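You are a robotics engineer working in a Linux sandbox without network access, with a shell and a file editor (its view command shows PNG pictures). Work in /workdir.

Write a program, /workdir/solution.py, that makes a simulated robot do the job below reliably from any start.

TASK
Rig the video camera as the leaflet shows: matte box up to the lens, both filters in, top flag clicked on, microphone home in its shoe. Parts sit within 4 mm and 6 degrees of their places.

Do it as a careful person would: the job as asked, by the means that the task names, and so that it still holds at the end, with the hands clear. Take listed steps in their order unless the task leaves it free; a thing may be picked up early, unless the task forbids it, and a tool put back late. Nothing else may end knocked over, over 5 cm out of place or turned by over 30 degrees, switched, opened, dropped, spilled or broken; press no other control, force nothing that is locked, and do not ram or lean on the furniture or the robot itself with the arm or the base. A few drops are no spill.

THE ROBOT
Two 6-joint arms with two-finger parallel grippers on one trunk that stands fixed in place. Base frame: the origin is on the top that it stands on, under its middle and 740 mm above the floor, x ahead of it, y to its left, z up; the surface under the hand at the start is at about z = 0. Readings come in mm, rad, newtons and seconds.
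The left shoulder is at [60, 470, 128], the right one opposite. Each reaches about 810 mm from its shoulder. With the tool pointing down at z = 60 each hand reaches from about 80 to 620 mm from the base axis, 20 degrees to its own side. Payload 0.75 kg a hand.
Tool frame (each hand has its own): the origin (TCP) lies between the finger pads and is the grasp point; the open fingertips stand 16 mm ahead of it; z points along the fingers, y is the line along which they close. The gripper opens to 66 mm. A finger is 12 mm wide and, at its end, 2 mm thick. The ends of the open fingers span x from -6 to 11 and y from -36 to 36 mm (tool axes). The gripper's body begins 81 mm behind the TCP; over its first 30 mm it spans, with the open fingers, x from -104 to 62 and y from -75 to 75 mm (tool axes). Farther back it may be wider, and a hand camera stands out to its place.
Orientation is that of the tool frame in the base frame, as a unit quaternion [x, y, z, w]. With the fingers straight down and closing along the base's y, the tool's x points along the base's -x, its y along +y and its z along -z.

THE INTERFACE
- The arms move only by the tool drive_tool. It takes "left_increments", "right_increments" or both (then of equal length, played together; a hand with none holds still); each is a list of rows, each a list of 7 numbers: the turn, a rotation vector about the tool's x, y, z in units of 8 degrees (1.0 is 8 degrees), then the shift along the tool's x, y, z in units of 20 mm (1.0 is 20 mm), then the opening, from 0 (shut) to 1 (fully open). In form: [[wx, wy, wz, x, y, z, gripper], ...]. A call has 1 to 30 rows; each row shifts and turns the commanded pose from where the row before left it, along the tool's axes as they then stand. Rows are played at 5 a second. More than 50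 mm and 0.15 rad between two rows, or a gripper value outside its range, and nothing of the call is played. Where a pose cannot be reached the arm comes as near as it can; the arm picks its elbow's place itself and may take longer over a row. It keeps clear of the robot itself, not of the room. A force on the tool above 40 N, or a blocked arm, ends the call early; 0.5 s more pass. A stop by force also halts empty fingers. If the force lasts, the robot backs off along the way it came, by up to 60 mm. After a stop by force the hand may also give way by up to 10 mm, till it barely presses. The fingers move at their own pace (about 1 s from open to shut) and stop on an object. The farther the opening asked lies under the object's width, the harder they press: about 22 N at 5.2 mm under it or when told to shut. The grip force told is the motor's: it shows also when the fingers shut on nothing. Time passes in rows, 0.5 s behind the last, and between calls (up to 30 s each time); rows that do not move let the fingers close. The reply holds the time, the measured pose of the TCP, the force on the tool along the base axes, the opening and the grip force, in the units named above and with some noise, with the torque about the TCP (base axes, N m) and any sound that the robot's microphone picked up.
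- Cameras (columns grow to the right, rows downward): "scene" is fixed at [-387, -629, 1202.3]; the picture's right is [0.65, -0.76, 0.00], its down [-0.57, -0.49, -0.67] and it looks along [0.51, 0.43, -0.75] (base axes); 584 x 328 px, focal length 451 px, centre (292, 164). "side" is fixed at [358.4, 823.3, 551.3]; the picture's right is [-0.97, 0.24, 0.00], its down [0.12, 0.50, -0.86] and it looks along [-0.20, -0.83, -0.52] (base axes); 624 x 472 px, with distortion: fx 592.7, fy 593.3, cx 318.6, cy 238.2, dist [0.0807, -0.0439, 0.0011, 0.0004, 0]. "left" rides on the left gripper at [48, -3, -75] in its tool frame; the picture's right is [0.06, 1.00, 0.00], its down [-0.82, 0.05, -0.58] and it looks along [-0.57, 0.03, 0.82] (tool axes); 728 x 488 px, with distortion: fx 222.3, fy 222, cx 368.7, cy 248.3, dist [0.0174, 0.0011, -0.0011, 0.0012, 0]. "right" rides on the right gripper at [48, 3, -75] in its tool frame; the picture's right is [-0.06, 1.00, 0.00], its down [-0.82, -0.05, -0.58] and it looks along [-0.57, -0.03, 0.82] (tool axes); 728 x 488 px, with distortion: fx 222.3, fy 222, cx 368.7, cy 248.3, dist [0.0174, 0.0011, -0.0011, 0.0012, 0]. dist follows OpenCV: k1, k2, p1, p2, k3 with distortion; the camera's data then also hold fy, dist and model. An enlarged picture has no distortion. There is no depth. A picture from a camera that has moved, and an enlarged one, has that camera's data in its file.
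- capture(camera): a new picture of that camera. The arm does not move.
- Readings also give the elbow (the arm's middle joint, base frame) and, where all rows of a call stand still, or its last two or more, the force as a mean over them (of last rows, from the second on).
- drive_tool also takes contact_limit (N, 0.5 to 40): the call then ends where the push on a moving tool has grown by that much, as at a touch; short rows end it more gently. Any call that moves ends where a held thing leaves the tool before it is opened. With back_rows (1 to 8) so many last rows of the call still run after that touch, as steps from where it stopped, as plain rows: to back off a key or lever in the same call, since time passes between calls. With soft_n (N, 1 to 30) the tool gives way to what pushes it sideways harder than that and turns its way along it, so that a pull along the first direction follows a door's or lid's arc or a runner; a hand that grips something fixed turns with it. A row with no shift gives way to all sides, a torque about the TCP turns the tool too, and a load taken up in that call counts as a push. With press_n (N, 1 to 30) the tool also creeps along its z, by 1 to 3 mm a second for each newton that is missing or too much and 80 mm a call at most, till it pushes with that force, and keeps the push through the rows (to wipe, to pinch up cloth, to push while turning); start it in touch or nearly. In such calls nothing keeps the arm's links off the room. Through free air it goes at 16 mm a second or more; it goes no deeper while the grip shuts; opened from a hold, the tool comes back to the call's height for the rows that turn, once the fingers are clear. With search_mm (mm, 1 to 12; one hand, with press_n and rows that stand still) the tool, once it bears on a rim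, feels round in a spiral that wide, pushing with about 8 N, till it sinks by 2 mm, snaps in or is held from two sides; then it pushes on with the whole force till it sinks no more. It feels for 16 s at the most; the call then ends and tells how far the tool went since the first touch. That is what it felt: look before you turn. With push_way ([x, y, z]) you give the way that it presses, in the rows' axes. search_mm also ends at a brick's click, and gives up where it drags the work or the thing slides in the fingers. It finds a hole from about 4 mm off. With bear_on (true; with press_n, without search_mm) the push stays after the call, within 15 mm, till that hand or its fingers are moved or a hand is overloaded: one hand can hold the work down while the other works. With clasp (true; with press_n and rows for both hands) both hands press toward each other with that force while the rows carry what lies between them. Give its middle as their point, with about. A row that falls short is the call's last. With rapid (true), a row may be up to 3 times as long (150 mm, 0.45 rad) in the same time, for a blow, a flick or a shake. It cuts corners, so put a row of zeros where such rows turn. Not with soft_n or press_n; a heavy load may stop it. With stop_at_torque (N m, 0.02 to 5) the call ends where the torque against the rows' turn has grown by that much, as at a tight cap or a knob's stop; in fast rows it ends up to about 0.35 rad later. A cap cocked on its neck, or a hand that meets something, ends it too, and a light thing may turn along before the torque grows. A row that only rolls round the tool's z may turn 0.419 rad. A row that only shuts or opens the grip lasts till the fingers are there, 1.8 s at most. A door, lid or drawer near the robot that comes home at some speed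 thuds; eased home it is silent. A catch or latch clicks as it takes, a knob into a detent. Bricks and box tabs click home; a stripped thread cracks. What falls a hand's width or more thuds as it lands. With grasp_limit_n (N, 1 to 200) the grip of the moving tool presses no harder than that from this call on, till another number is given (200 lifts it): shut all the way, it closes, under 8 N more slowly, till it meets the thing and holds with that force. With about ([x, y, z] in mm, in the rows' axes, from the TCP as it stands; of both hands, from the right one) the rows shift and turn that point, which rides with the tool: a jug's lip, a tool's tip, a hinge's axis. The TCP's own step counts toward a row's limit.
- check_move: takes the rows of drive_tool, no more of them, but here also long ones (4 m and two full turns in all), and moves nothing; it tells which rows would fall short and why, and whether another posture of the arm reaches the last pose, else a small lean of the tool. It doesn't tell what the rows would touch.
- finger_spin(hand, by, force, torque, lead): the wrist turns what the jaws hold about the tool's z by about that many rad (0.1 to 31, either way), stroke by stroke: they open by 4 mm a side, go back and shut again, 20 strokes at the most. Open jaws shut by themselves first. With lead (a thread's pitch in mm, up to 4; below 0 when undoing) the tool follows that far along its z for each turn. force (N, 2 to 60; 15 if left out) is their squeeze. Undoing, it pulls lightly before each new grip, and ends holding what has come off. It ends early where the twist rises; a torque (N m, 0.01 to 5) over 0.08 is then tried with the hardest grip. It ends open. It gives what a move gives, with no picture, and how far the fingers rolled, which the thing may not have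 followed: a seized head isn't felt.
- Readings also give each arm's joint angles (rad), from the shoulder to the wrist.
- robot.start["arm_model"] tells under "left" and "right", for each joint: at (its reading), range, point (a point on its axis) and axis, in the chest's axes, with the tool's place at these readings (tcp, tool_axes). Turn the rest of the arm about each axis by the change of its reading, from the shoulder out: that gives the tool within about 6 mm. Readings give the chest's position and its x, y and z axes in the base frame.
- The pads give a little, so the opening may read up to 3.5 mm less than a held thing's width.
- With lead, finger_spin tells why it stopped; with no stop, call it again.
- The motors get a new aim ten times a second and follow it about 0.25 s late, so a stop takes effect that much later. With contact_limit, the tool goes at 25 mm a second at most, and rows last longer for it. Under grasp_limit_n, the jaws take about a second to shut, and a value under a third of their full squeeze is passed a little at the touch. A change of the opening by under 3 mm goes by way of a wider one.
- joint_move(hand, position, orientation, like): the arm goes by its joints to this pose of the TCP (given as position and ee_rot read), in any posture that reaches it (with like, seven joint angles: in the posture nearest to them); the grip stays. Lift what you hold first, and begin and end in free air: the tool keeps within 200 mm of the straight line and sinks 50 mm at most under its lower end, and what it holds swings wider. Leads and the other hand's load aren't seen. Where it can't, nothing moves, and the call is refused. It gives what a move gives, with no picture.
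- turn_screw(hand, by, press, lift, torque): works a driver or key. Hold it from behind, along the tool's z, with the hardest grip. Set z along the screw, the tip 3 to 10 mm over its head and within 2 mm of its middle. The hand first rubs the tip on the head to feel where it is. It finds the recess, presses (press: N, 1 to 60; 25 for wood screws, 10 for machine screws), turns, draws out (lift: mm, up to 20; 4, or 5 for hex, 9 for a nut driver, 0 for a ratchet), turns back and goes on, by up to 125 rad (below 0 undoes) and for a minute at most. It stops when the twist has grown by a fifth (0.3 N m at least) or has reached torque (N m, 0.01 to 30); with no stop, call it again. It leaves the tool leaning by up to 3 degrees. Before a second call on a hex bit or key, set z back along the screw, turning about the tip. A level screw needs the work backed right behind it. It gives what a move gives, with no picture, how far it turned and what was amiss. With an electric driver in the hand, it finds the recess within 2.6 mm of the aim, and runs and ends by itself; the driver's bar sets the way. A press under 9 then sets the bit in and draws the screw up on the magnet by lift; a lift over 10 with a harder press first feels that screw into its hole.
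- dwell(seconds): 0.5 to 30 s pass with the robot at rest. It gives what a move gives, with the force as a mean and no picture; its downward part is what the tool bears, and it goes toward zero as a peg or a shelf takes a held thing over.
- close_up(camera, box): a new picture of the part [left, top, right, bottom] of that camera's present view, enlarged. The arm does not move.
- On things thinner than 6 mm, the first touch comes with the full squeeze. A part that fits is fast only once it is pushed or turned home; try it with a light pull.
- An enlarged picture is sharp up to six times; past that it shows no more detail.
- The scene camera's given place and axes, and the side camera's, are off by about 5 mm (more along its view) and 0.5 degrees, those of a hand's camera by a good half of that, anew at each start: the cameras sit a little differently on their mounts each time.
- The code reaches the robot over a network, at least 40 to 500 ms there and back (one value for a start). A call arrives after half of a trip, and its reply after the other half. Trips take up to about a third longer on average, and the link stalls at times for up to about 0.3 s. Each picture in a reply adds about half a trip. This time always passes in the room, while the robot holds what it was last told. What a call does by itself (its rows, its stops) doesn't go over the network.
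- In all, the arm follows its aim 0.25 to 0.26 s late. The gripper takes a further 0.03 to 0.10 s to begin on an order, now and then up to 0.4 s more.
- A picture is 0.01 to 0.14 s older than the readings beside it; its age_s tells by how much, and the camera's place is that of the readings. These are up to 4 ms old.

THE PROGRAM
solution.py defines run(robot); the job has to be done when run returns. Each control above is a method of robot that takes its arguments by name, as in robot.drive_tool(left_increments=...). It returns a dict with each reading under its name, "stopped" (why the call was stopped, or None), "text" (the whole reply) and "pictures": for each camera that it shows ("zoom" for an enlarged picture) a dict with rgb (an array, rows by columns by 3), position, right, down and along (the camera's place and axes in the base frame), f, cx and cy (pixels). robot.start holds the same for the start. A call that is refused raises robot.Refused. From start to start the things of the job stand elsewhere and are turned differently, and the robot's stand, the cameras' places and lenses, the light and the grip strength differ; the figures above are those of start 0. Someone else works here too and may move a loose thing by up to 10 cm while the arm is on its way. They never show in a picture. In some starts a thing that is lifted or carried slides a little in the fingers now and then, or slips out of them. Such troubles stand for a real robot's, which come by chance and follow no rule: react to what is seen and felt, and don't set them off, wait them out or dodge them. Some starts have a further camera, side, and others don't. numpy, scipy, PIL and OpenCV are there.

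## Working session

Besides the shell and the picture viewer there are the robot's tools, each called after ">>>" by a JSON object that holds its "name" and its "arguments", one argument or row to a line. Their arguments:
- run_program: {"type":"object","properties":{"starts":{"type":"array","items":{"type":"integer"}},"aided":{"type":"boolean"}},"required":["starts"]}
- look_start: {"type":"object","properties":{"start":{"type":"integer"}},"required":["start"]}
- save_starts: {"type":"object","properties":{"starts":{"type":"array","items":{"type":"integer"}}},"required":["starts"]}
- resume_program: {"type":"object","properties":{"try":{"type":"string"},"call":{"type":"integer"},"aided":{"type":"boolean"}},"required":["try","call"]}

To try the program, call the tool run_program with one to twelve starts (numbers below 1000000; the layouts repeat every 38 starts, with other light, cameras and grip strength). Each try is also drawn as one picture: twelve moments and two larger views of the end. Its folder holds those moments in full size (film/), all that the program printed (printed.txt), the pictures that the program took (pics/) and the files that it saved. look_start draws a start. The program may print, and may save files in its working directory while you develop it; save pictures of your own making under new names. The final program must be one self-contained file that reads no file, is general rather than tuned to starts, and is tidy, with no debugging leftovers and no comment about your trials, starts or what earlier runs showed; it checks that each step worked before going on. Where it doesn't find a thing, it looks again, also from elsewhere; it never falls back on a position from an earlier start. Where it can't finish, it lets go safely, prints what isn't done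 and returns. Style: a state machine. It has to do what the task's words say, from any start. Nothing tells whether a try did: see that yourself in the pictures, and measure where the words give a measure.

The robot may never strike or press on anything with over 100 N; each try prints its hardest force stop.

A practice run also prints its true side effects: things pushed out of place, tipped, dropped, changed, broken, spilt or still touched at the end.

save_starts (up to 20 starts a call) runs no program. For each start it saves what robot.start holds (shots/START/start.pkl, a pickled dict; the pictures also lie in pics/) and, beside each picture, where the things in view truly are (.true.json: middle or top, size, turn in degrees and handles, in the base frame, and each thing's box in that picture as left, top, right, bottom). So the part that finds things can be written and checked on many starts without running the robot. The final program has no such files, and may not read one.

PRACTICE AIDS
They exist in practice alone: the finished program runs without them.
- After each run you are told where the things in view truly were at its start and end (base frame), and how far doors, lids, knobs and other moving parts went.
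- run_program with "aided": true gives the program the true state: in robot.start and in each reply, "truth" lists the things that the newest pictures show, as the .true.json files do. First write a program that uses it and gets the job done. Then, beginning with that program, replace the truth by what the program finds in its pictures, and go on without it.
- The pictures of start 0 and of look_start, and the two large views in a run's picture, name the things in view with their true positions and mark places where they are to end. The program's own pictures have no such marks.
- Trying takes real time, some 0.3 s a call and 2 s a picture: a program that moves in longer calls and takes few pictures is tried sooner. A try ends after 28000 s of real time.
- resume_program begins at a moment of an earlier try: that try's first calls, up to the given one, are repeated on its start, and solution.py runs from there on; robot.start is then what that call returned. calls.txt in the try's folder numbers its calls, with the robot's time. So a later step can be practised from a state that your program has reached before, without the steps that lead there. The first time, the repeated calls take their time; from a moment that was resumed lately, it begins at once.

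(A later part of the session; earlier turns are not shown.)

```bash
cd /workdir; grep -v '  fit' runs/010_start19/log.txt | cut -c1-170 | sed -n '/grip red/,$p' | grep -v trim | head -70
```

```text
[95 141s] grip red left [ 0.64  0.   -0.77] [-0.77  0.   -0.64] 0.29 8.75
[107 171s] gap 25.00
[108 171s] in hand (0.7 -0.2 2.3 | -0.7 -0.2 0.5)
[110 176s] lifted (0.7 -0.2 2.5 | -0.8 -0.2 0.3) 25.00 [ 6.6 -1.2 -1. ]
[113 182s]  err left (-1.4 1.3 101.9 | 0.2 -0.4 0.1) scene (-1.5 1.0 102.4 | 0.3 -0.6 0.2)
[114 190s] watch True 2.64 [166.21  37.84 172.91]
[115 190s]  err right (-1.2 1.2 101.9 | 0.3 -0.6 0.0)
[118 194s]  err left (1.8 2.8 84.3 | 0.4 -0.4 -0.2) right (1.7 3.0 84.6 | 0.7 -0.5 -0.3)
[124 206s] PECK 0 force [ 3.6 -6.8  2.3] by reading (0.5 -0.2 77.3 | 0.2 -0.2 -0.1) []
[126 206s]  err left (-1.1 0.5 77.4 | 0.7 1.7 -0.3) right (-0.5 0.7 77.5 | 1.0 1.2 -0.1)
[127 211s] OUT 65 force [-1.9  1.9 -2. ] by reading (0.2 -2.0 64.0 | -0.1 0.1 -0.1) []
[129 211s]  err left (0.8 0.6 63.7 | 0.1 0.1 0.2) right (0.7 0.3 64.1 | 0.0 -0.2 -0.0)
[129 211s] in hand (0.6 0.1 2.6 | 0.0 -1.1 0.3)
[130 217s] OUT 30 force [ 0.5 -1.3 -0.6] by reading (0.8 -0.9 30.7 | -0.1 -0.1 -0.1) []
[132 217s]  err left (0.1 0.5 30.2 | -0.1 0.5 -0.3) right (0.5 0.2 30.6 | -0.2 -0.0 -0.0)
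[132 217s] in hand (0.8 0.0 2.6 | -0.0 -1.1 0.5)
[133 223s] OUT 0 force [ 4.9 -9.6  3.6] by reading (2.1 -1.2 0.5 | -0.0 -0.2 0.0) []
[135 223s]  err left (2.2 0.8 -0.5 | 0.1 -0.6 -0.1) right (2.0 0.4 0.5 | 0.1 -1.1 0.0)
[135 223s] in hand (0.4 0.2 3.0 | 0.1 -0.1 0.4)
[140 229s]  err left (1.4 0.1 0.8 | -0.2 -1.1 -0.3) right (2.6 0.1 0.5 | -0.2 -1.7 0.1) scene (2.6 0.1 0.5 | -0.2 -1.7 0.1)
[140 229s] truth [319.0, -102.0, 136.0] [318.0, -121.0, 97.0]
[140 229s] grip blue left [ 0.79  0.   -0.62] [-0.62  0.   -0.79] 0.37 -2.09
[150 253s] gap 24.80
[151 253s] in hand (-0.9 -0.1 -0.1 | -0.8 -0.1 0.5)
[153 258s] lifted (-1.1 -0.1 0.2 | -1.0 0.4 0.2) 24.80 [ 1.   0.3 -1.5]
[156 265s]  err left (0.3 1.5 107.4 | 0.6 -0.6 0.0) scene (-0.3 0.5 107.3 | 0.6 -0.4 0.4)
[157 272s] watch True 2.78 [162.93  38.21 170.5 ]
[158 272s]  err right (0.3 0.5 106.2 | 0.7 -0.4 0.3)
[161 277s]  err left (2.5 0.2 87.3 | 0.4 -0.2 -0.0) right (2.1 0.0 88.6 | 0.5 -0.3 -0.1)
[167 289s] PECK 0 force [ 6.4 -8.1  5.9] by reading (2.0 -1.3 79.3 | 0.0 -0.5 -0.1) []
[169 289s]  err left (3.3 0.8 79.6 | 0.2 -0.4 -0.0) right (2.6 0.8 80.1 | 0.1 -1.1 -0.4)
[172 292s]  err left (0.9 2.5 82.3 | 0.1 0.4 0.1) right (1.9 2.5 82.3 | 0.0 0.5 0.4)
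[178 305s] PECK 1 force [-0.1  0.7  0.4] by reading (2.7 0.1 80.1 | -0.1 -0.6 0.1) []
[180 305s]  err left (4.2 1.6 79.9 | -0.0 -0.9 -0.1) right (4.0 1.7 80.6 | 0.3 -1.6 -0.7)
[183 308s]  err left (0.9 2.7 81.9 | 0.3 0.8 0.3) right (0.6 2.6 81.6 | 0.1 1.3 0.6)
[189 321s] PECK 2 force [ 5.5 -8.2  4.6] by reading (3.4 0.1 80.3 | 0.0 -0.8 -0.0) []
[191 321s]  err left (4.5 1.4 80.2 | 0.0 -0.9 0.0) right (4.1 1.8 80.6 | 0.3 -1.7 -0.6)
[194 324s]  err left (1.5 1.6 84.1 | 0.2 0.4 0.2) right (1.5 1.6 83.5 | 0.3 1.0 0.4)
[200 336s] PECK 3 force [  8.3 -12.    7.8] by reading (2.9 0.2 80.1 | -0.0 -0.8 0.4) []
[202 336s]  err left (4.0 1.8 80.0 | 0.2 -0.7 0.5) right (4.2 1.9 80.8 | 0.1 -1.7 -0.2)
[205 339s]  err left (0.6 0.3 83.7 | 0.2 0.4 0.1) right (0.4 0.5 83.1 | 0.3 1.2 0.3)
[211 352s] PECK 4 force [-0.6  1.1  0.4] by reading (2.1 -0.6 79.4 | -0.1 -0.7 0.0) []
[213 352s]  err left (2.0 1.4 79.6 | 0.2 0.2 0.7) right (2.1 1.1 80.0 | 0.0 -0.4 0.2)
[216 355s]  err left (1.7 1.9 82.8 | -0.1 -0.1 0.2) right (2.0 2.4 82.7 | -0.1 0.2 0.4)
[219 362s] PECK 5 force [-2.6  4.2 -1.2] by reading (1.7 -0.6 79.1 | -0.0 -0.5 -0.1) []
[221 362s]  err left (3.3 1.0 79.4 | 0.2 -0.8 -0.2) right (2.5 1.0 79.6 | 0.1 -1.0 -0.6)
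[224 366s]  err left (0.1 1.1 84.9 | 0.4 0.6 0.1) right (0.9 1.1 85.0 | 0.2 0.8 0.2)
[230 378s] PECK 6 force [-0.8  1.9 -0.4] by reading (2.4 -0.4 79.3 | -0.1 -0.5 -0.1) []
[232 378s]  err left (2.8 1.2 79.4 | 0.1 0.1 0.4) right (2.3 0.9 80.1 | 0.2 -0.5 -0.3)
[235 381s]  err left (1.8 1.0 93.5 | 0.5 -0.9 -0.3) right (2.3 1.8 92.8 | 0.8 -0.6 -0.3)
[240 392s] PECK 7 force [-0.3  2.  -2. ] by reading (1.0 -0.5 79.2 | -0.1 -0.6 -0.3) []
[242 392s]  err left (2.7 1.0 79.0 | 0.1 -0.8 -0.2) right (2.6 0.9 79.7 | 0.1 -1.1 -0.5)
[243 396s] OUT 65 force [ 1.1 -1.7  3.5] by reading (0.9 -0.5 77.6 | 0.9 -1.1 -0.3) []
[245 396s]  err left (1.0 1.3 77.5 | 1.1 -0.2 0.5) right (1.6 0.8 77.7 | 0.9 -0.6 -0.1)
[245 396s] in hand (-0.6 -0.2 -0.2 | -1.0 -0.8 -0.0)
[245 396s] cpu 40.85
```

```bash
cd /workdir; ls; wc -l src/*.py exp/*.py tools/*; cat tools/build.sh; cat src/a_geom.py src/b_shape.py
```

```text
__pycache__
exp
pics
runs
shots
solution.py
src
start0
tools
view
    84 src/a_geom.py
   151 src/b_shape.py
   140 src/c_models.py
   137 src/d_image.py
   152 src/e_arm.py
   239 src/f_world.py
    61 src/g_vision.py
    98 src/h_plan.py
   122 src/j_hands.py
    69 exp/base0.py
    57 exp/collect1.py
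    59 exp/devwrap.py
    72 exp/e1.py
    27 exp/e2.py
    31 exp/ident.py
     3 tools/build.sh
    25 tools/dev.py
     0 tools/dims_box.json
     0 tools/dims_flag.json
     0 tools/dims_mic.json
     0 tools/dims_rig.json
     0 tools/dims_stand.json
    47 tools/finger.py
   109 tools/fitdims.py
    21 tools/ident.py
    21 tools/ident2.py
    20 tools/jl.py
    22 tools/kin.py
    32 tools/kin2.py
    18 tools/mont.py
    22 tools/ortho.py
    19 tools/ov.py
    76 tools/pm.py
    11 tools/poses_box.pkl
    13 tools/poses_flag.pkl
     2 tools/poses_mic.pkl
    33 tools/poses_rig.pkl
    10 tools/poses_stand.pkl
     9 tools/show1.py
    13 tools/table.py
  2025 total
#!/bin/bash
# build.sh [dev files...]
cd /workdir; cat src/*.py "$@" > solution.py; python3 -m py_compile solution.py && wc -l solution.py
import functools
import itertools

import cv2
import numpy as np
from scipy.sparse.csgraph import dijkstra
from scipy.spatial import ConvexHull
from scipy.spatial.distance import cdist
from scipy.spatial.transform import Rotation

# ---------------------------------------------------------------- geometry

X, Y, Z = np.eye(3)
DEG = np.pi / 180


def rot(v):
    return cv2.Rodrigues(np.asarray(v, float))[0]


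def rotvec(R):
    return Rotation.from_matrix(R[:3, :3]).as_rotvec()


def pose(R=None, p=(0, 0, 0)):
    T = np.eye(4)
    if R is not None:
        T[:3, :3] = R
    T[:3, 3] = p
    return T


def shift(x=0.0, y=0.0, z=0.0):
    return pose(None, (x, y, z))


def turn(v):
    return pose(rot(v))


def inv(T):
    return pose(T[:3, :3].T, -T[:3, :3].T @ T[:3, 3])


def apply(T, P):
    return np.asarray(P, float) @ T[:3, :3].T + T[:3, 3]


def norm(v):
    return np.linalg.norm(v, axis=-1)


def unit(v):
    v = np.asarray(v, float)
    return v / np.maximum(norm(v), 1e-12)[..., None]


def nudge(d):
    """The pose of a shift and a rotation vector, given as six numbers."""
    return pose(rot(d[3:]), d[:3])


def offset(T):
    return np.r_[T[:3, 3], rotvec(T)]


def adjoint(T):
    """Carries a small motion from the axes of T to those that T is given in."""
    R = T[:3, :3]
    A = np.zeros((6, 6))
    A[:3, :3] = A[3:, 3:] = R
    A[:3, 3:] = np.cross(T[:3, 3], R.T).T
    return A


def corners(*spans):
    return np.array(list(itertools.product(*spans)), float)


def spread6(mm, degrees):
    """Six standard deviations: three of place and three of turn."""
    return np.r_[np.broadcast_to(mm, 3), np.broadcast_to(degrees, 3) * DEG]


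# ------------------------------------------------------------------ shapes

class Shape:
    """A rigid thing: convex solids that hide what lies behind them, and points along its edges."""

    STEP = 1.43

    def __init__(self):
        self.planes, self.hulls, self.paints, self.rows = [], [], [], []

    def solid(self, normals, points, paint):
        normals, points = np.array(normals, float), np.array(points, float)
        self.planes.append(np.c_[normals, (points @ normals.T).max(0)])
        self.hulls.append(points)
        self.paints.append(paint)

    def hull(self, points, paint='black'):
        self.solid(np.unique(ConvexHull(points).equations[:, :3].round(3), axis=0), points, paint)

    def mark(self, at, along, out, spread, radius, weight, owner):
        """Edge points: the surface curves round `at` with `radius`, its normals within acos(spread) of `out`."""
        rows = np.empty((len(at), 14))
        rows[:, 0:3], rows[:, 3:6], rows[:, 6:9] = at, along, out
        rows[:, 9:] = spread, radius, weight, owner, len(self.rows)
        self.rows.append(rows)

    def line(self, a, b, out, spread=2.0, radius=0.0, weight=1.0, owner=-1):
        a, b = np.array(a, float), np.array(b, float)
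        n = max(1, int((norm(b - a) - 1.1) / self.STEP))
        s = (np.arange(n)[:, None] + 1.0) / (n + 1)
        self.mark(a + s * (b - a), unit(b - a), out, spread, radius, weight, owner)

    def outline(self, points, out, weight=1.0):
        for a, b in zip(points, np.roll(points, -1, 0)):
            self.line(a, b, out, weight=weight)

    def ring(self, centre, axis, radius, lean=0.0, spread=2.0, weight=1.0, owner=-1):
        """A circle; the surface's normal there leans outward from the axis by `lean`."""
        e = spokes(axis, max(10, int(2 * np.pi * radius / self.STEP)))
        out = np.cos(lean) * axis + np.sin(lean) * e
        self.mark(np.array(centre) + radius * e, np.cross(axis, e), out, spread, 0.0, weight, owner)

    def block(self, xs, ys, zs, paint, bevel=0.0, weight=1.0):
        spans = np.sort([xs, ys, zs], 1).astype(float)
        self.solid([X, -X, Y, -Y, Z, -Z], corners(*spans), paint)
        core = spans + [bevel, -bevel]
        for k, i, j in itertools.product(range(3), (0, 1), (0, 1)):
            u, v = (k + 1) % 3, (k + 2) % 3
            ends, out = np.empty((2, 3)), np.zeros(3)
            ends[:, k], ends[:, u], ends[:, v] = core[k], core[u, i], core[v, j]
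            out[u], out[v] = 2 * i - 1, 2 * j - 1
            self.line(*ends, unit(out), 0.707, bevel, weight, len(self.planes) - 1)

    def turned(self, origin, axis, profile, paint, weight=1.0):
        """A convex turned part; the profile lists (place along the axis, radius)."""
        origin, e = np.array(origin, float), spokes(axis, 12)
        self.solid([*e, axis, -axis], np.vstack([origin + s * axis + r * e for s, r in profile]), paint)
        owner, leans = len(self.planes) - 1, [np.pi]
        for (s0, r0), (s1, r1) in zip(profile, profile[1:]):
            leans.append(np.arctan2(s1 - s0, r0 - r1))
            for side in (1, -1) if r0 == r1 else ():
                self.line(origin + s0 * axis, origin + s1 * axis, side * e[0], -1.0, r0, weight, owner)
        for (s, r), a, b in zip(profile, leans, leans[1:] + [0.0]):
            self.ring(origin + s * axis, axis, r, (a + b) / 2, np.cos((a - b) / 2), weight, owner)

    def plate(self, polygon, zs, paint):
        """A convex polygon, counter-clockwise, drawn out along z."""
        a = np.c_[polygon, np.zeros(len(polygon))]
        b = np.roll(a, -1, 0)
        outs = unit(np.cross(b - a, Z))
        self.solid([*outs, Z, -Z], [*(a + zs[0] * Z), *(a + zs[1] * Z)], paint)
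        for p, q, out in zip(a, b, outs):
            for z, side in zip(zs, (-Z, Z)):
                self.line(p + z * Z, q + z * Z, unit(out + side), 0.707, 0.0, 1.0, len(self.planes) - 1)

    def done(self):
        """Stacks the solids and drops edges where two of them meet flush."""
        self.first = np.cumsum([0] + [len(p) for p in self.planes[:-1]])
        self.planes = np.vstack(self.planes)
        self.points = np.vstack(self.hulls)
        self.low, self.high = self.points.min(0), self.points.max(0)
        self.middle = (self.low + self.high) / 2
        self.reach = norm(self.points - self.middle).max()
        rows = np.vstack(self.rows) if self.rows else np.zeros((0, 14))
        out, side = rows[:, 6:9], np.cross(rows[:, 3:6], rows[:, 6:9])
        apex = rows[:, :3] + 1.414 * rows[:, 10:11] * out
        filled = sum((self.depth(apex + 0.4 * d) > 0).astype(int) for d in (out, side, -side))
        square = abs(rows[:, 9] - 0.707) < 0.01
        rows[square & (filled == 2), 9] = 1.5
        self.rows = rows[(~square | (filled == 0) | (filled == 2)) & (rows[:, 11] > 0)]
        return self

    def skin(self):
        """Points spread over the solids, for judging clearance."""
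        share = np.linspace(0, 1, 9)[:, None, None, None]
        P = np.vstack([(share * h[:, None] + (1 - share) * h).reshape(-1, 3) for h in self.hulls])
        P = P[np.argsort(-norm(P - self.middle))]
        return P[np.unique(np.floor(P / (6 + 0.13 * self.reach)), axis=0, return_index=True)[1]]

    def depth(self, P):
        """About how deep the points lie inside (negative outside)."""
        d = self.planes[:, 3] - P @ self.planes[:, :3].T
        return np.minimum.reduceat(d, self.first, 1).max(1)

    def entry(self, eye, P, grow):
        """For each point and solid, where on the way from the eye to the point the solid begins (inf: missed)."""
        den = (P - eye) @ self.planes[:, :3].T
        den[abs(den) < 1e-9] = 1e-9
        t = (self.planes[:, 3] + grow - self.planes[:, :3] @ eye) / den
        enter = np.maximum.reduceat(np.where(den < 0, t, -np.inf), self.first, 1)
        leave = np.minimum.reduceat(np.where(den > 0, t, np.inf), self.first, 1)
        return np.where((enter < leave) & (enter > 0), enter, np.inf)

    def hides(self, eye, P, grow):
        ray = P - eye
        nearest = np.clip(ray @ (self.middle - eye) / (ray * ray).sum(1), 0, 1)
        hidden = norm(eye + nearest[:, None] * ray - self.middle) < self.reach + 2 * grow
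        if hidden.any():
            hidden[hidden] = (self.entry(eye, P[hidden], grow) < 1).any(1)
        return hidden

    def contour(self, eye):
        """Where each edge point appears from the eye, whether it is on a silhouette, and whether it faces the eye."""
        at, along, out = self.rows[:, :3], self.rows[:, 3:6], self.rows[:, 6:9]
        spread, radius = self.rows[:, 9], self.rows[:, 10]
        back = eye - at
        back -= along * (back * along).sum(1)[:, None]
        lean = np.minimum(radius / np.maximum(norm(back), 1e-6), 0.9)[:, None]
        back = unit(back)
        n = np.cross(along, back)
        n *= np.where((n * out).sum(1) < 0, -1, 1)[:, None]
        n = n * np.sqrt(1 - lean ** 2) + back * lean
        rim = (n * out).sum(1) >= spread
        front = (unit(eye - at) * out).sum(1) > np.where(spread > 1.8, 0.15, np.where(spread > 1, -0.6, 0.0))
        return at + radius[:, None] * np.where(rim[:, None], n, out), rim, rim | (front & (radius < 2) & (abs(spread - 0.97) > 0.035))

    def unhidden(self, eye, k, P):
        """Which of the edge points k, lying at P, no other solid of the shape hides."""
        hit = self.entry(eye, P, -0.12) < 1
        owner = self.rows[k, 12].astype(int)
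        hit[np.flatnonzero(owner >= 0), owner[owner >= 0]] = False
        return ~hit.any(1)


def spokes(axis, n):
    u = unit(np.cross(axis, Y if abs(axis[1]) < 0.9 else X))
    a = 2 * np.pi * np.arange(n)[:, None] / n
    return np.cos(a) * u + np.sin(a) * np.cross(axis, u)
```

```bash
cd /workdir; cat src/c_models.py src/d_image.py
```

```text
# ------------------------------------------------------------------ models
# Each thing's x points the way the lens does, and its origin lies under its middle.

def rig_shape():
    s = Shape()
    s.block((-126.3, 79.3), (-55, 55), (1.5, 12.2), 'steel', 1.2, 0.6)
    s.block((-101.7, -21.2), (-45.5, 45.5), (12.2, 55.2), 'black', 3.5)
    s.block((-85.8, -36.6), (-28, 28), (55.2, 78.8), 'steel', 1.0, 0.3)
    s.block((-111.4, -11.2), (-40, 40), (78.8, 167.3), 'grey', 4.8)
    s.turned((0, 0, 122.1), X, [(-11.2, 29.3), (57.3, 29.3), (58.5, 27)], 'black')
    s.ring((58.5, 0, 122.1), X, 23.1)
    s.ring((-26.2, -40, 146.2), -Y, 7)
    s.outline([(-103.6, -40, 112.3), (-43.2, -40, 112.3), (-43.2, -40, 154.8), (-103.6, -40, 154.8)], -Y)
    for side in (-1, 1):
        s.turned((0, 30 * side, 36.5), X, [(-21.2, 7.5), (122.2, 7.5), (124.2, 6)], 'steel')
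        s.block((-78.4, -48.4), (10.5 * side, 13.35 * side), (167.3, 171.4), 'steel', 0.4)
        s.block((-76.4, -48.4), (7 * side, 13.35 * side), (171.4, 174.3), 'steel', 0.4)
    s.block((-48.4, -44.4), (-13.35, 13.35), (167.3, 174.3), 'steel', 0.4)
    return s.done()


def box_shape():
    s = Shape()
    wide, slot, low, top = 45.85, 37.45, 54.5, 141.8
    s.block((-27.8, 11.8), (-wide, wide), (0, 31.65), 'black')
    s.block((-25.8, -0.6), (-15.6, 15.6), (31.65, low), 'black', 0.6)
    for side in (-1, 1):
        s.ring((-27.8, 30 * side, 15.75), -X, 7.7, weight=2)
        s.ring((11.8, 30 * side, 15.75), X, 7.7, weight=2)
        s.block((-27.9, 1.3), (slot * side, wide * side), (low, top), 'black', 0.6)
        s.block((1.3, 27.9), (42.75 * side, wide * side), (low, top), 'black', 0.6)
        s.block((-14.8, -11.9), (30.1 * side, slot * side), (60.6, 139), 'black', 0.6, 0.5)
        s.turned((17, 12 * side, 0), Z, [(top, 2.9), (148.8, 2.9), (149.9, 1.9)], 'steel')
    for xs in ((-27.9, -24.1), (-2.1, 1.3)):
        s.block(xs, (-slot, slot), (125.9, top), 'black', 0.6)
        s.block(xs, (-slot, slot), (60.6, 75.75), 'black', 0.6)
        for side in (-1, 1):
            s.block(xs, (25 * side, slot * side), (75.75, 125.9), 'black', 0.6)
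    s.block((-27.9, 1.3), (-slot, slot), (low, 60.6), 'black', 0.6)
    s.block((1.3, 27.9), (-42.75, 42.75), (low, 57.6), 'black', 0.6)
    s.block((1.3, 27.9), (-42.75, 42.75), (136.3, top), 'black', 0.6)
    return s.done()


def filter_shape(colour, side):
    s = Shape()
    s.block((-4, 4), (-37, 37), (0, 14), colour, 1.3)
    s.block((-4, 4), (-37, 37), (67.8, 82), colour, 1.3)
    s.block((-4, 4), (-37, -28), (14, 67.8), colour, 1.3)
    s.block((-4, 4), (28, 37), (14, 67.8), colour, 1.3)
    s.block((-1, 1), (-28, 28), (14, 67.8), 'glass', weight=0)
    s.block((-4, 4), (8.1 * side, 34 * side), (82, 106), colour, 1.9)
    return s.done()


def stand_shape():
    s = Shape()
    s.block((-55, 55), (-52, 52), (0, 29.7), 'wood')
    for x in (-24, 24):
        s.outline([(x - 5, -38.1, 29.7), (x + 5, -38.1, 29.7), (x + 5, 38.1, 29.7), (x - 5, 38.1, 29.7)], Z)
    return s.done()


def flag_shape():
    s = Shape()
    s.block((-35.6, -17.65), (-20.9, 20.9), (0, 15.65), 'grey')
    half = [(-17.65, 46), (28.2, 54.6), (31.8, 54), (34.4, 51.7), (35.3, 48.6)]
    s.plate([(x, -y) for x, y in half] + half[::-1], (0, 1.6), 'grey')
    for y in (-12, 12):
        s.outline([(-30.05, y - 3.42, 15.65), (-23.2, y - 3.42, 15.65),
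                   (-23.2, y + 3.42, 15.65), (-30.05, y + 3.42, 15.65)], Z, 2)
    return s.done()


def mic_shape():
    s = Shape()
    s.block((-6.6, 17.3), (-9.8, 9.8), (0, 3.5), 'black', 0.4)
    s.block((-2.6, 13.1), (-5.85, 5.85), (3.5, 22), 'black', 0.4)
    s.turned((0, 0, 30.3), X, [(-40.7, 10.2), (-39.4, 11.55), (0.3, 11.55)], 'black')
    s.turned((0, 0, 30.3), X, [(0.3, 11.8), (3.1, 14), (34.6, 14), (41, 10.75)], 'orange')
    return s.done()


def leaflet_shape():
    s = Shape()
    face = np.array([(-210, -96, 1), (210, -96, 1), (210, 53, 265), (-210, 53, 265)])
    out = unit(np.cross(face[1] - face[0], face[2] - face[1]))
    s.hull([*face, *(face - 3 * out)], 'paper')
    s.hull([(x, y, z) for x in (-200, 200) for y, z in ((-90, 0), (96, 0), (20, 195))], 'paper')
    s.outline(face, out, 2)
    return s.done()


@functools.lru_cache(None)
def hand_shape(gap):
    """The gripper in its tool frame; its edges are those of the fingers that its own camera sees."""
    s = Shape()
    tip = [(-1.35, 0, 15), (8.25, 0, 15), (-1.35, 2.5, 15), (8.25, 2.5, 15)]
    knuckle = [(-22.7, 5.8, -45), (20.7, 5.8, -45), (-22.7, 27.5, -45), (20.7, 27.5, -45)]
    for side in (-1, 1):
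        def placed(points):
            return (np.array(points) + [0, gap / 2, 0]) * [1, side, 1]
        s.hull(placed(tip + knuckle))
        s.hull(placed([*knuckle, *corners((-26, 26), (6, 40), (-42, -84))]))
        for a, b in (((-1.35, 0, 15), (-22.7, 5.8, -45)), ((8.25, 0, 14.9), (-1.35, 0, 15)),
                     ((8.25, 2.55, 14.9), (15.5, 17.1, -20)), ((4.1, 2.6, -12), (7.85, 4.35, -30))):
            s.line(*placed([a, b]), unit([1, -0.5 * side, -1]), weight=2)
    for spans in (((-30, 25), (-75, 75), (-118, -84)), ((-38, 30), (-38, 38), (-225, -118)),
                  ((-114, -38), (-26, 26), (-165, -98)), ((25, 66), (-16, 16), (-105, -86))):
        s.hull(corners(*spans))
    return s.done()


def post_shape(*lengths):
    """Round bars, each given by its ends and its radius."""
    s = Shape()
    for a, b, radius in lengths:
        along = np.subtract(b, a)
        s.turned(a, unit(along), [(0, radius), (norm(along), radius)], 'black', 0)
    return s.done()


SHAPES = {'rig': rig_shape(), 'box': box_shape(), 'stand': stand_shape(), 'flag': flag_shape(), 'mic': mic_shape(),
          'red': filter_shape('red', -1), 'blue': filter_shape('blue', 1), 'leaflet': leaflet_shape()}
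LIMB = post_shape((-35 * Z, 335 * Z, 48))
PEDESTAL = post_shape((-128 * Z, -115 * Z, 110), (-115 * Z, -45 * Z, 70), (-45 * Z, 20 * Z, 50))
TRUNK = post_shape((0 * Z, 60 * Z, 48), (60 * Z, 105 * Z, 38), ((-14, 0, 100), (-168, 0, 564), 22),
                   ((-168, 0, 564), (-168, 0, 720), 22), ((-130, -50, 665), (-130, 50, 665), 35))

# Where each part belongs: on what, and where in the frame of that.
PLACES = {'box': ('rig', shift(86.4, 0, 20.75)),
          'red': ('box', shift(-19.5, 0, 60.6)),
          'blue': ('box', shift(-7, 0, 60.6)),
          'flag': ('box', shift(43.6, 0, 142)),
          'mic': ('rig', shift(-65.8, 0, 167.4))}
IN_STAND = {'red': shift(24, 0, 8), 'blue': shift(-24, 0, 8)}
TITLES = {'rig': 'video camera', 'box': 'matte box', 'red': 'red filter', 'blue': 'blue filter', 'flag': 'top flag',
          'mic': 'microphone', 'stand': 'filter stand', 'leaflet': 'leaflet'}


# ---------------------------------------------------------------- pictures

class Lens:
    """How a camera maps points to pixels."""

    def __init__(self, f, size=(600, 600), centre=(300, 300), dist=np.zeros(5)):
        self.width, self.height = size
        self.f, self.centre, self.dist = f * np.ones(2), np.array(centre, float), np.array(dist, float)

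    def bend(self, xy):
        k1, k2, p1, p2, k3 = self.dist
        x, y = xy[..., 0], xy[..., 1]
        r2 = np.minimum(x * x + y * y, 4.5)
        radial = 1 + r2 * (k1 + r2 * (k2 + r2 * k3))
        return np.stack([x * radial + 2 * p1 * x * y + p2 * (r2 + 2 * x * x),
                         y * radial + 2 * p2 * x * y + p1 * (r2 + 2 * y * y)], -1)

    def project(self, P):
        xy = np.clip(P[..., :2] / np.maximum(P[..., 2:], 1e-3), -50, 50)
        return (self.bend(xy) if self.dist.any() else xy) * self.f + self.centre

    def rays(self, uv):
        seen = (np.asarray(uv, float) - self.centre) / self.f
        xy = seen.copy()
        for _ in range(6):
            xy += seen - self.bend(xy)
        return np.concatenate([xy, np.ones_like(xy[..., :1])], -1)

    def inside(self, uv, margin=3):
        return ((uv >= margin) & (uv <= [self.width - 1 - margin, self.height - 1 - margin])).all(-1)


class Picture(Lens):
    """A picture with its edge finding."""

    BINS = 12

    def __init__(self, data):
        self.rgb = np.asarray(data['rgb'], np.float32)
        super().__init__([data['f'], data.get('fy', data['f'])], self.rgb.shape[1::-1],
                         (data['cx'] - 0.5, data['cy'] - 0.5), data.get('dist', np.zeros(5)))
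        self.tone = 60 * np.log(self.rgb + 40)
        self.cache = {}

    def edge_maps(self, slack):
        """For each direction, how near (on the scale of slack pixels) each place is to an edge that runs that way."""
        cell = 1 if slack < 3 else 2
        if ('ridges', cell) not in self.cache:
            self.cache['ridges', cell] = self.ridges(cell)
        if slack not in self.cache:
            strength, angle = self.cache['ridges', cell]
            maps = np.zeros((self.BINS,) + strength.shape, np.float32)
            for k in range(self.BINS):
                runs = abs((angle - np.pi * k / self.BINS + np.pi / 2) % np.pi - np.pi / 2) < 0.3
                for level in (1.0, 2.5):
                    far = cv2.distanceTransform(np.uint8(~(runs & (strength > level))), cv2.DIST_L2, 3)
                    maps[k] += 0.5 * np.exp(-0.5 * np.minimum(far * (cell / slack), 9) ** 2)
                maps[k] -= 0.7 * cv2.blur(maps[k], (int(12 * slack / cell) | 1,) * 2)
            maps[:, [0, -1]] = maps[:, :, [0, -1]] = 0.1
            self.cache[slack] = maps
        return self.cache[slack], cell

    def ridges(self, cell):
        tone = cv2.GaussianBlur(self.tone, (0, 0), 0.5 + 0.5 * cell)[::cell, ::cell]
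        gx, gy = (cv2.Scharr(tone, cv2.CV_32F, *d) / 32 for d in ((1, 0), (0, 1)))
        xx, yy, xy = (gx * gx).sum(2), (gy * gy).sum(2), (gx * gy).sum(2)
        size, angle = np.sqrt(xx + yy), 0.5 * np.arctan2(2 * xy, xx - yy)
        v, u = np.indices(size.shape, np.float32)
        crest = np.ones(size.shape, bool)
        for side in (1, -1):
            crest &= size >= cv2.remap(size, u + side * np.cos(angle), v + side * np.sin(angle), cv2.INTER_LINEAR)
        floor = cv2.medianBlur(np.uint8(np.minimum(size * 40, 255)), 21) / np.float32(40)
        return crest * size / (0.7 + 2.2 * np.minimum(floor, 1.5)), angle

    def closeness(self, uv, normal, slack):
        """Edge support for points uv (..., n, 2) whose edges have the given normals."""
        maps, cell = self.edge_maps(slack)
        k = np.rint(np.arctan2(normal[..., 1], normal[..., 0]) * self.BINS / np.pi).astype(int) % self.BINS
        u = np.clip(uv[..., 0] / cell + 0.5, 0, maps.shape[2] - 1).astype(int)
        v = np.clip(uv[..., 1] / cell + 0.5, 0, maps.shape[1] - 1).astype(int)
        return maps[k, v, u]

    def crossings(self, uv, normal, reach):
        """The three clearest edges across each point's normal: their distances in pixels and their clearness, 0 to 1."""
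        steps = np.arange(-reach - 4, reach + 5)
        tangent = normal[:, ::-1] * [1, -1]
        profile = 0
        for aside in (-2.4, -1.2, 0, 1.2, 2.4):
            at = np.float32((uv + aside * tangent)[:, None] + steps[:, None] * normal[:, None])
            profile = profile + cv2.remap(self.tone, at, None, cv2.INTER_LINEAR, borderMode=cv2.BORDER_REPLICATE) / 5
        slope = norm(2 * (profile[:, 3:-1] - profile[:, 1:-3]) + profile[:, 4:] - profile[:, :-4]) / 8
        left, mid, right = slope[:, :-2], slope[:, 1:-1], slope[:, 2:]
        noise = 0.45 + 1.8 * np.minimum(np.percentile(slope, 30, axis=1, keepdims=True), 0.8)
        size = np.where((mid >= left) & (mid > right) & (mid > noise), mid, 0)
        where = steps[3:-3] + 0.5 * (right - left) / np.maximum(2 * mid - left - right, 1e-6)
        best = np.argsort(-size, 1)[:, :3]
        size, where = np.take_along_axis(size, best, 1), np.take_along_axis(where, best, 1)
        clear = np.clip((size / noise - 1) / 1.5, 0, 1) * np.sqrt(size / np.maximum(size[:, :1], 1e-6))
        return np.where(size > 0, where, 0), clear


class Sight:
    """The edge points of a shape as one picture should show them, with how they move as the shape does."""

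    def __init__(self, picture, shape, T, blockers=(), most=600, spacing=3.5):
        eye = inv(T)[:3, 3]
        P, rim, facing = shape.contour(eye)
        k, P, rim = np.flatnonzero(facing), P[facing], rim[facing]
        C = apply(T, P)
        uv = picture.project(C)
        run = picture.project(C + 0.1 * shape.rows[k, 3:6] @ T[:3, :3].T) - uv
        lot = (k * 0.618034) % 1 / np.clip(norm(run) * 10 * shape.STEP / spacing, 1e-6, 1.0)
        in_frame = picture.inside(uv) & (C[:, 2] > 20)
        keep = in_frame & (lot < 1)
        keep &= lot < 2.5 * most / max(keep.sum(), 1)
        keep[keep] = shape.unhidden(eye, k[keep], P[keep])
        open_to_view = keep.sum()
        for other, B, grow in blockers:
            keep[keep] = ~other.hides(inv(B)[:3, 3], apply(inv(B), C[keep] - (0.5 + grow) * unit(C[keep])), grow)
        self.share = keep.sum() / max(open_to_view, 1) * in_frame.sum() / max(len(k), 1)
        if keep.sum() > most:
            keep &= lot < np.sort(lot[keep])[most]
        self.index, self.points, self.rim, self.uv = k[keep], P[keep], rim[keep], uv[keep]
        self.normal = unit(run[keep])[:, ::-1] * [1, -1]
        self.scale = picture.f[0] / C[keep, 2]
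        self.weight = shape.rows[self.index, 11] * np.where(self.rim, 1.0, 0.5)
        self.blur = np.where(self.rim, 0.08, 0.1 + 0.5 * shape.rows[self.index, 10]) * self.scale
        edge = shape.rows[self.index, 13].astype(int)
        self.precision = self.weight / (0.3 + 0.5 * np.bincount(edge)[edge] * (0.04 + self.blur ** 2))
        slide = np.stack([picture.project(C[keep] + 0.01 * T[:3, i]) - self.uv for i in range(3)], -1) * 100
        self.flow = np.concatenate([slide, np.cross(self.points[:, None], slide)], -1)
        self.across = np.einsum('ni,nij->nj', self.normal, self.flow)

    def __len__(self):
        return len(self.uv)
```

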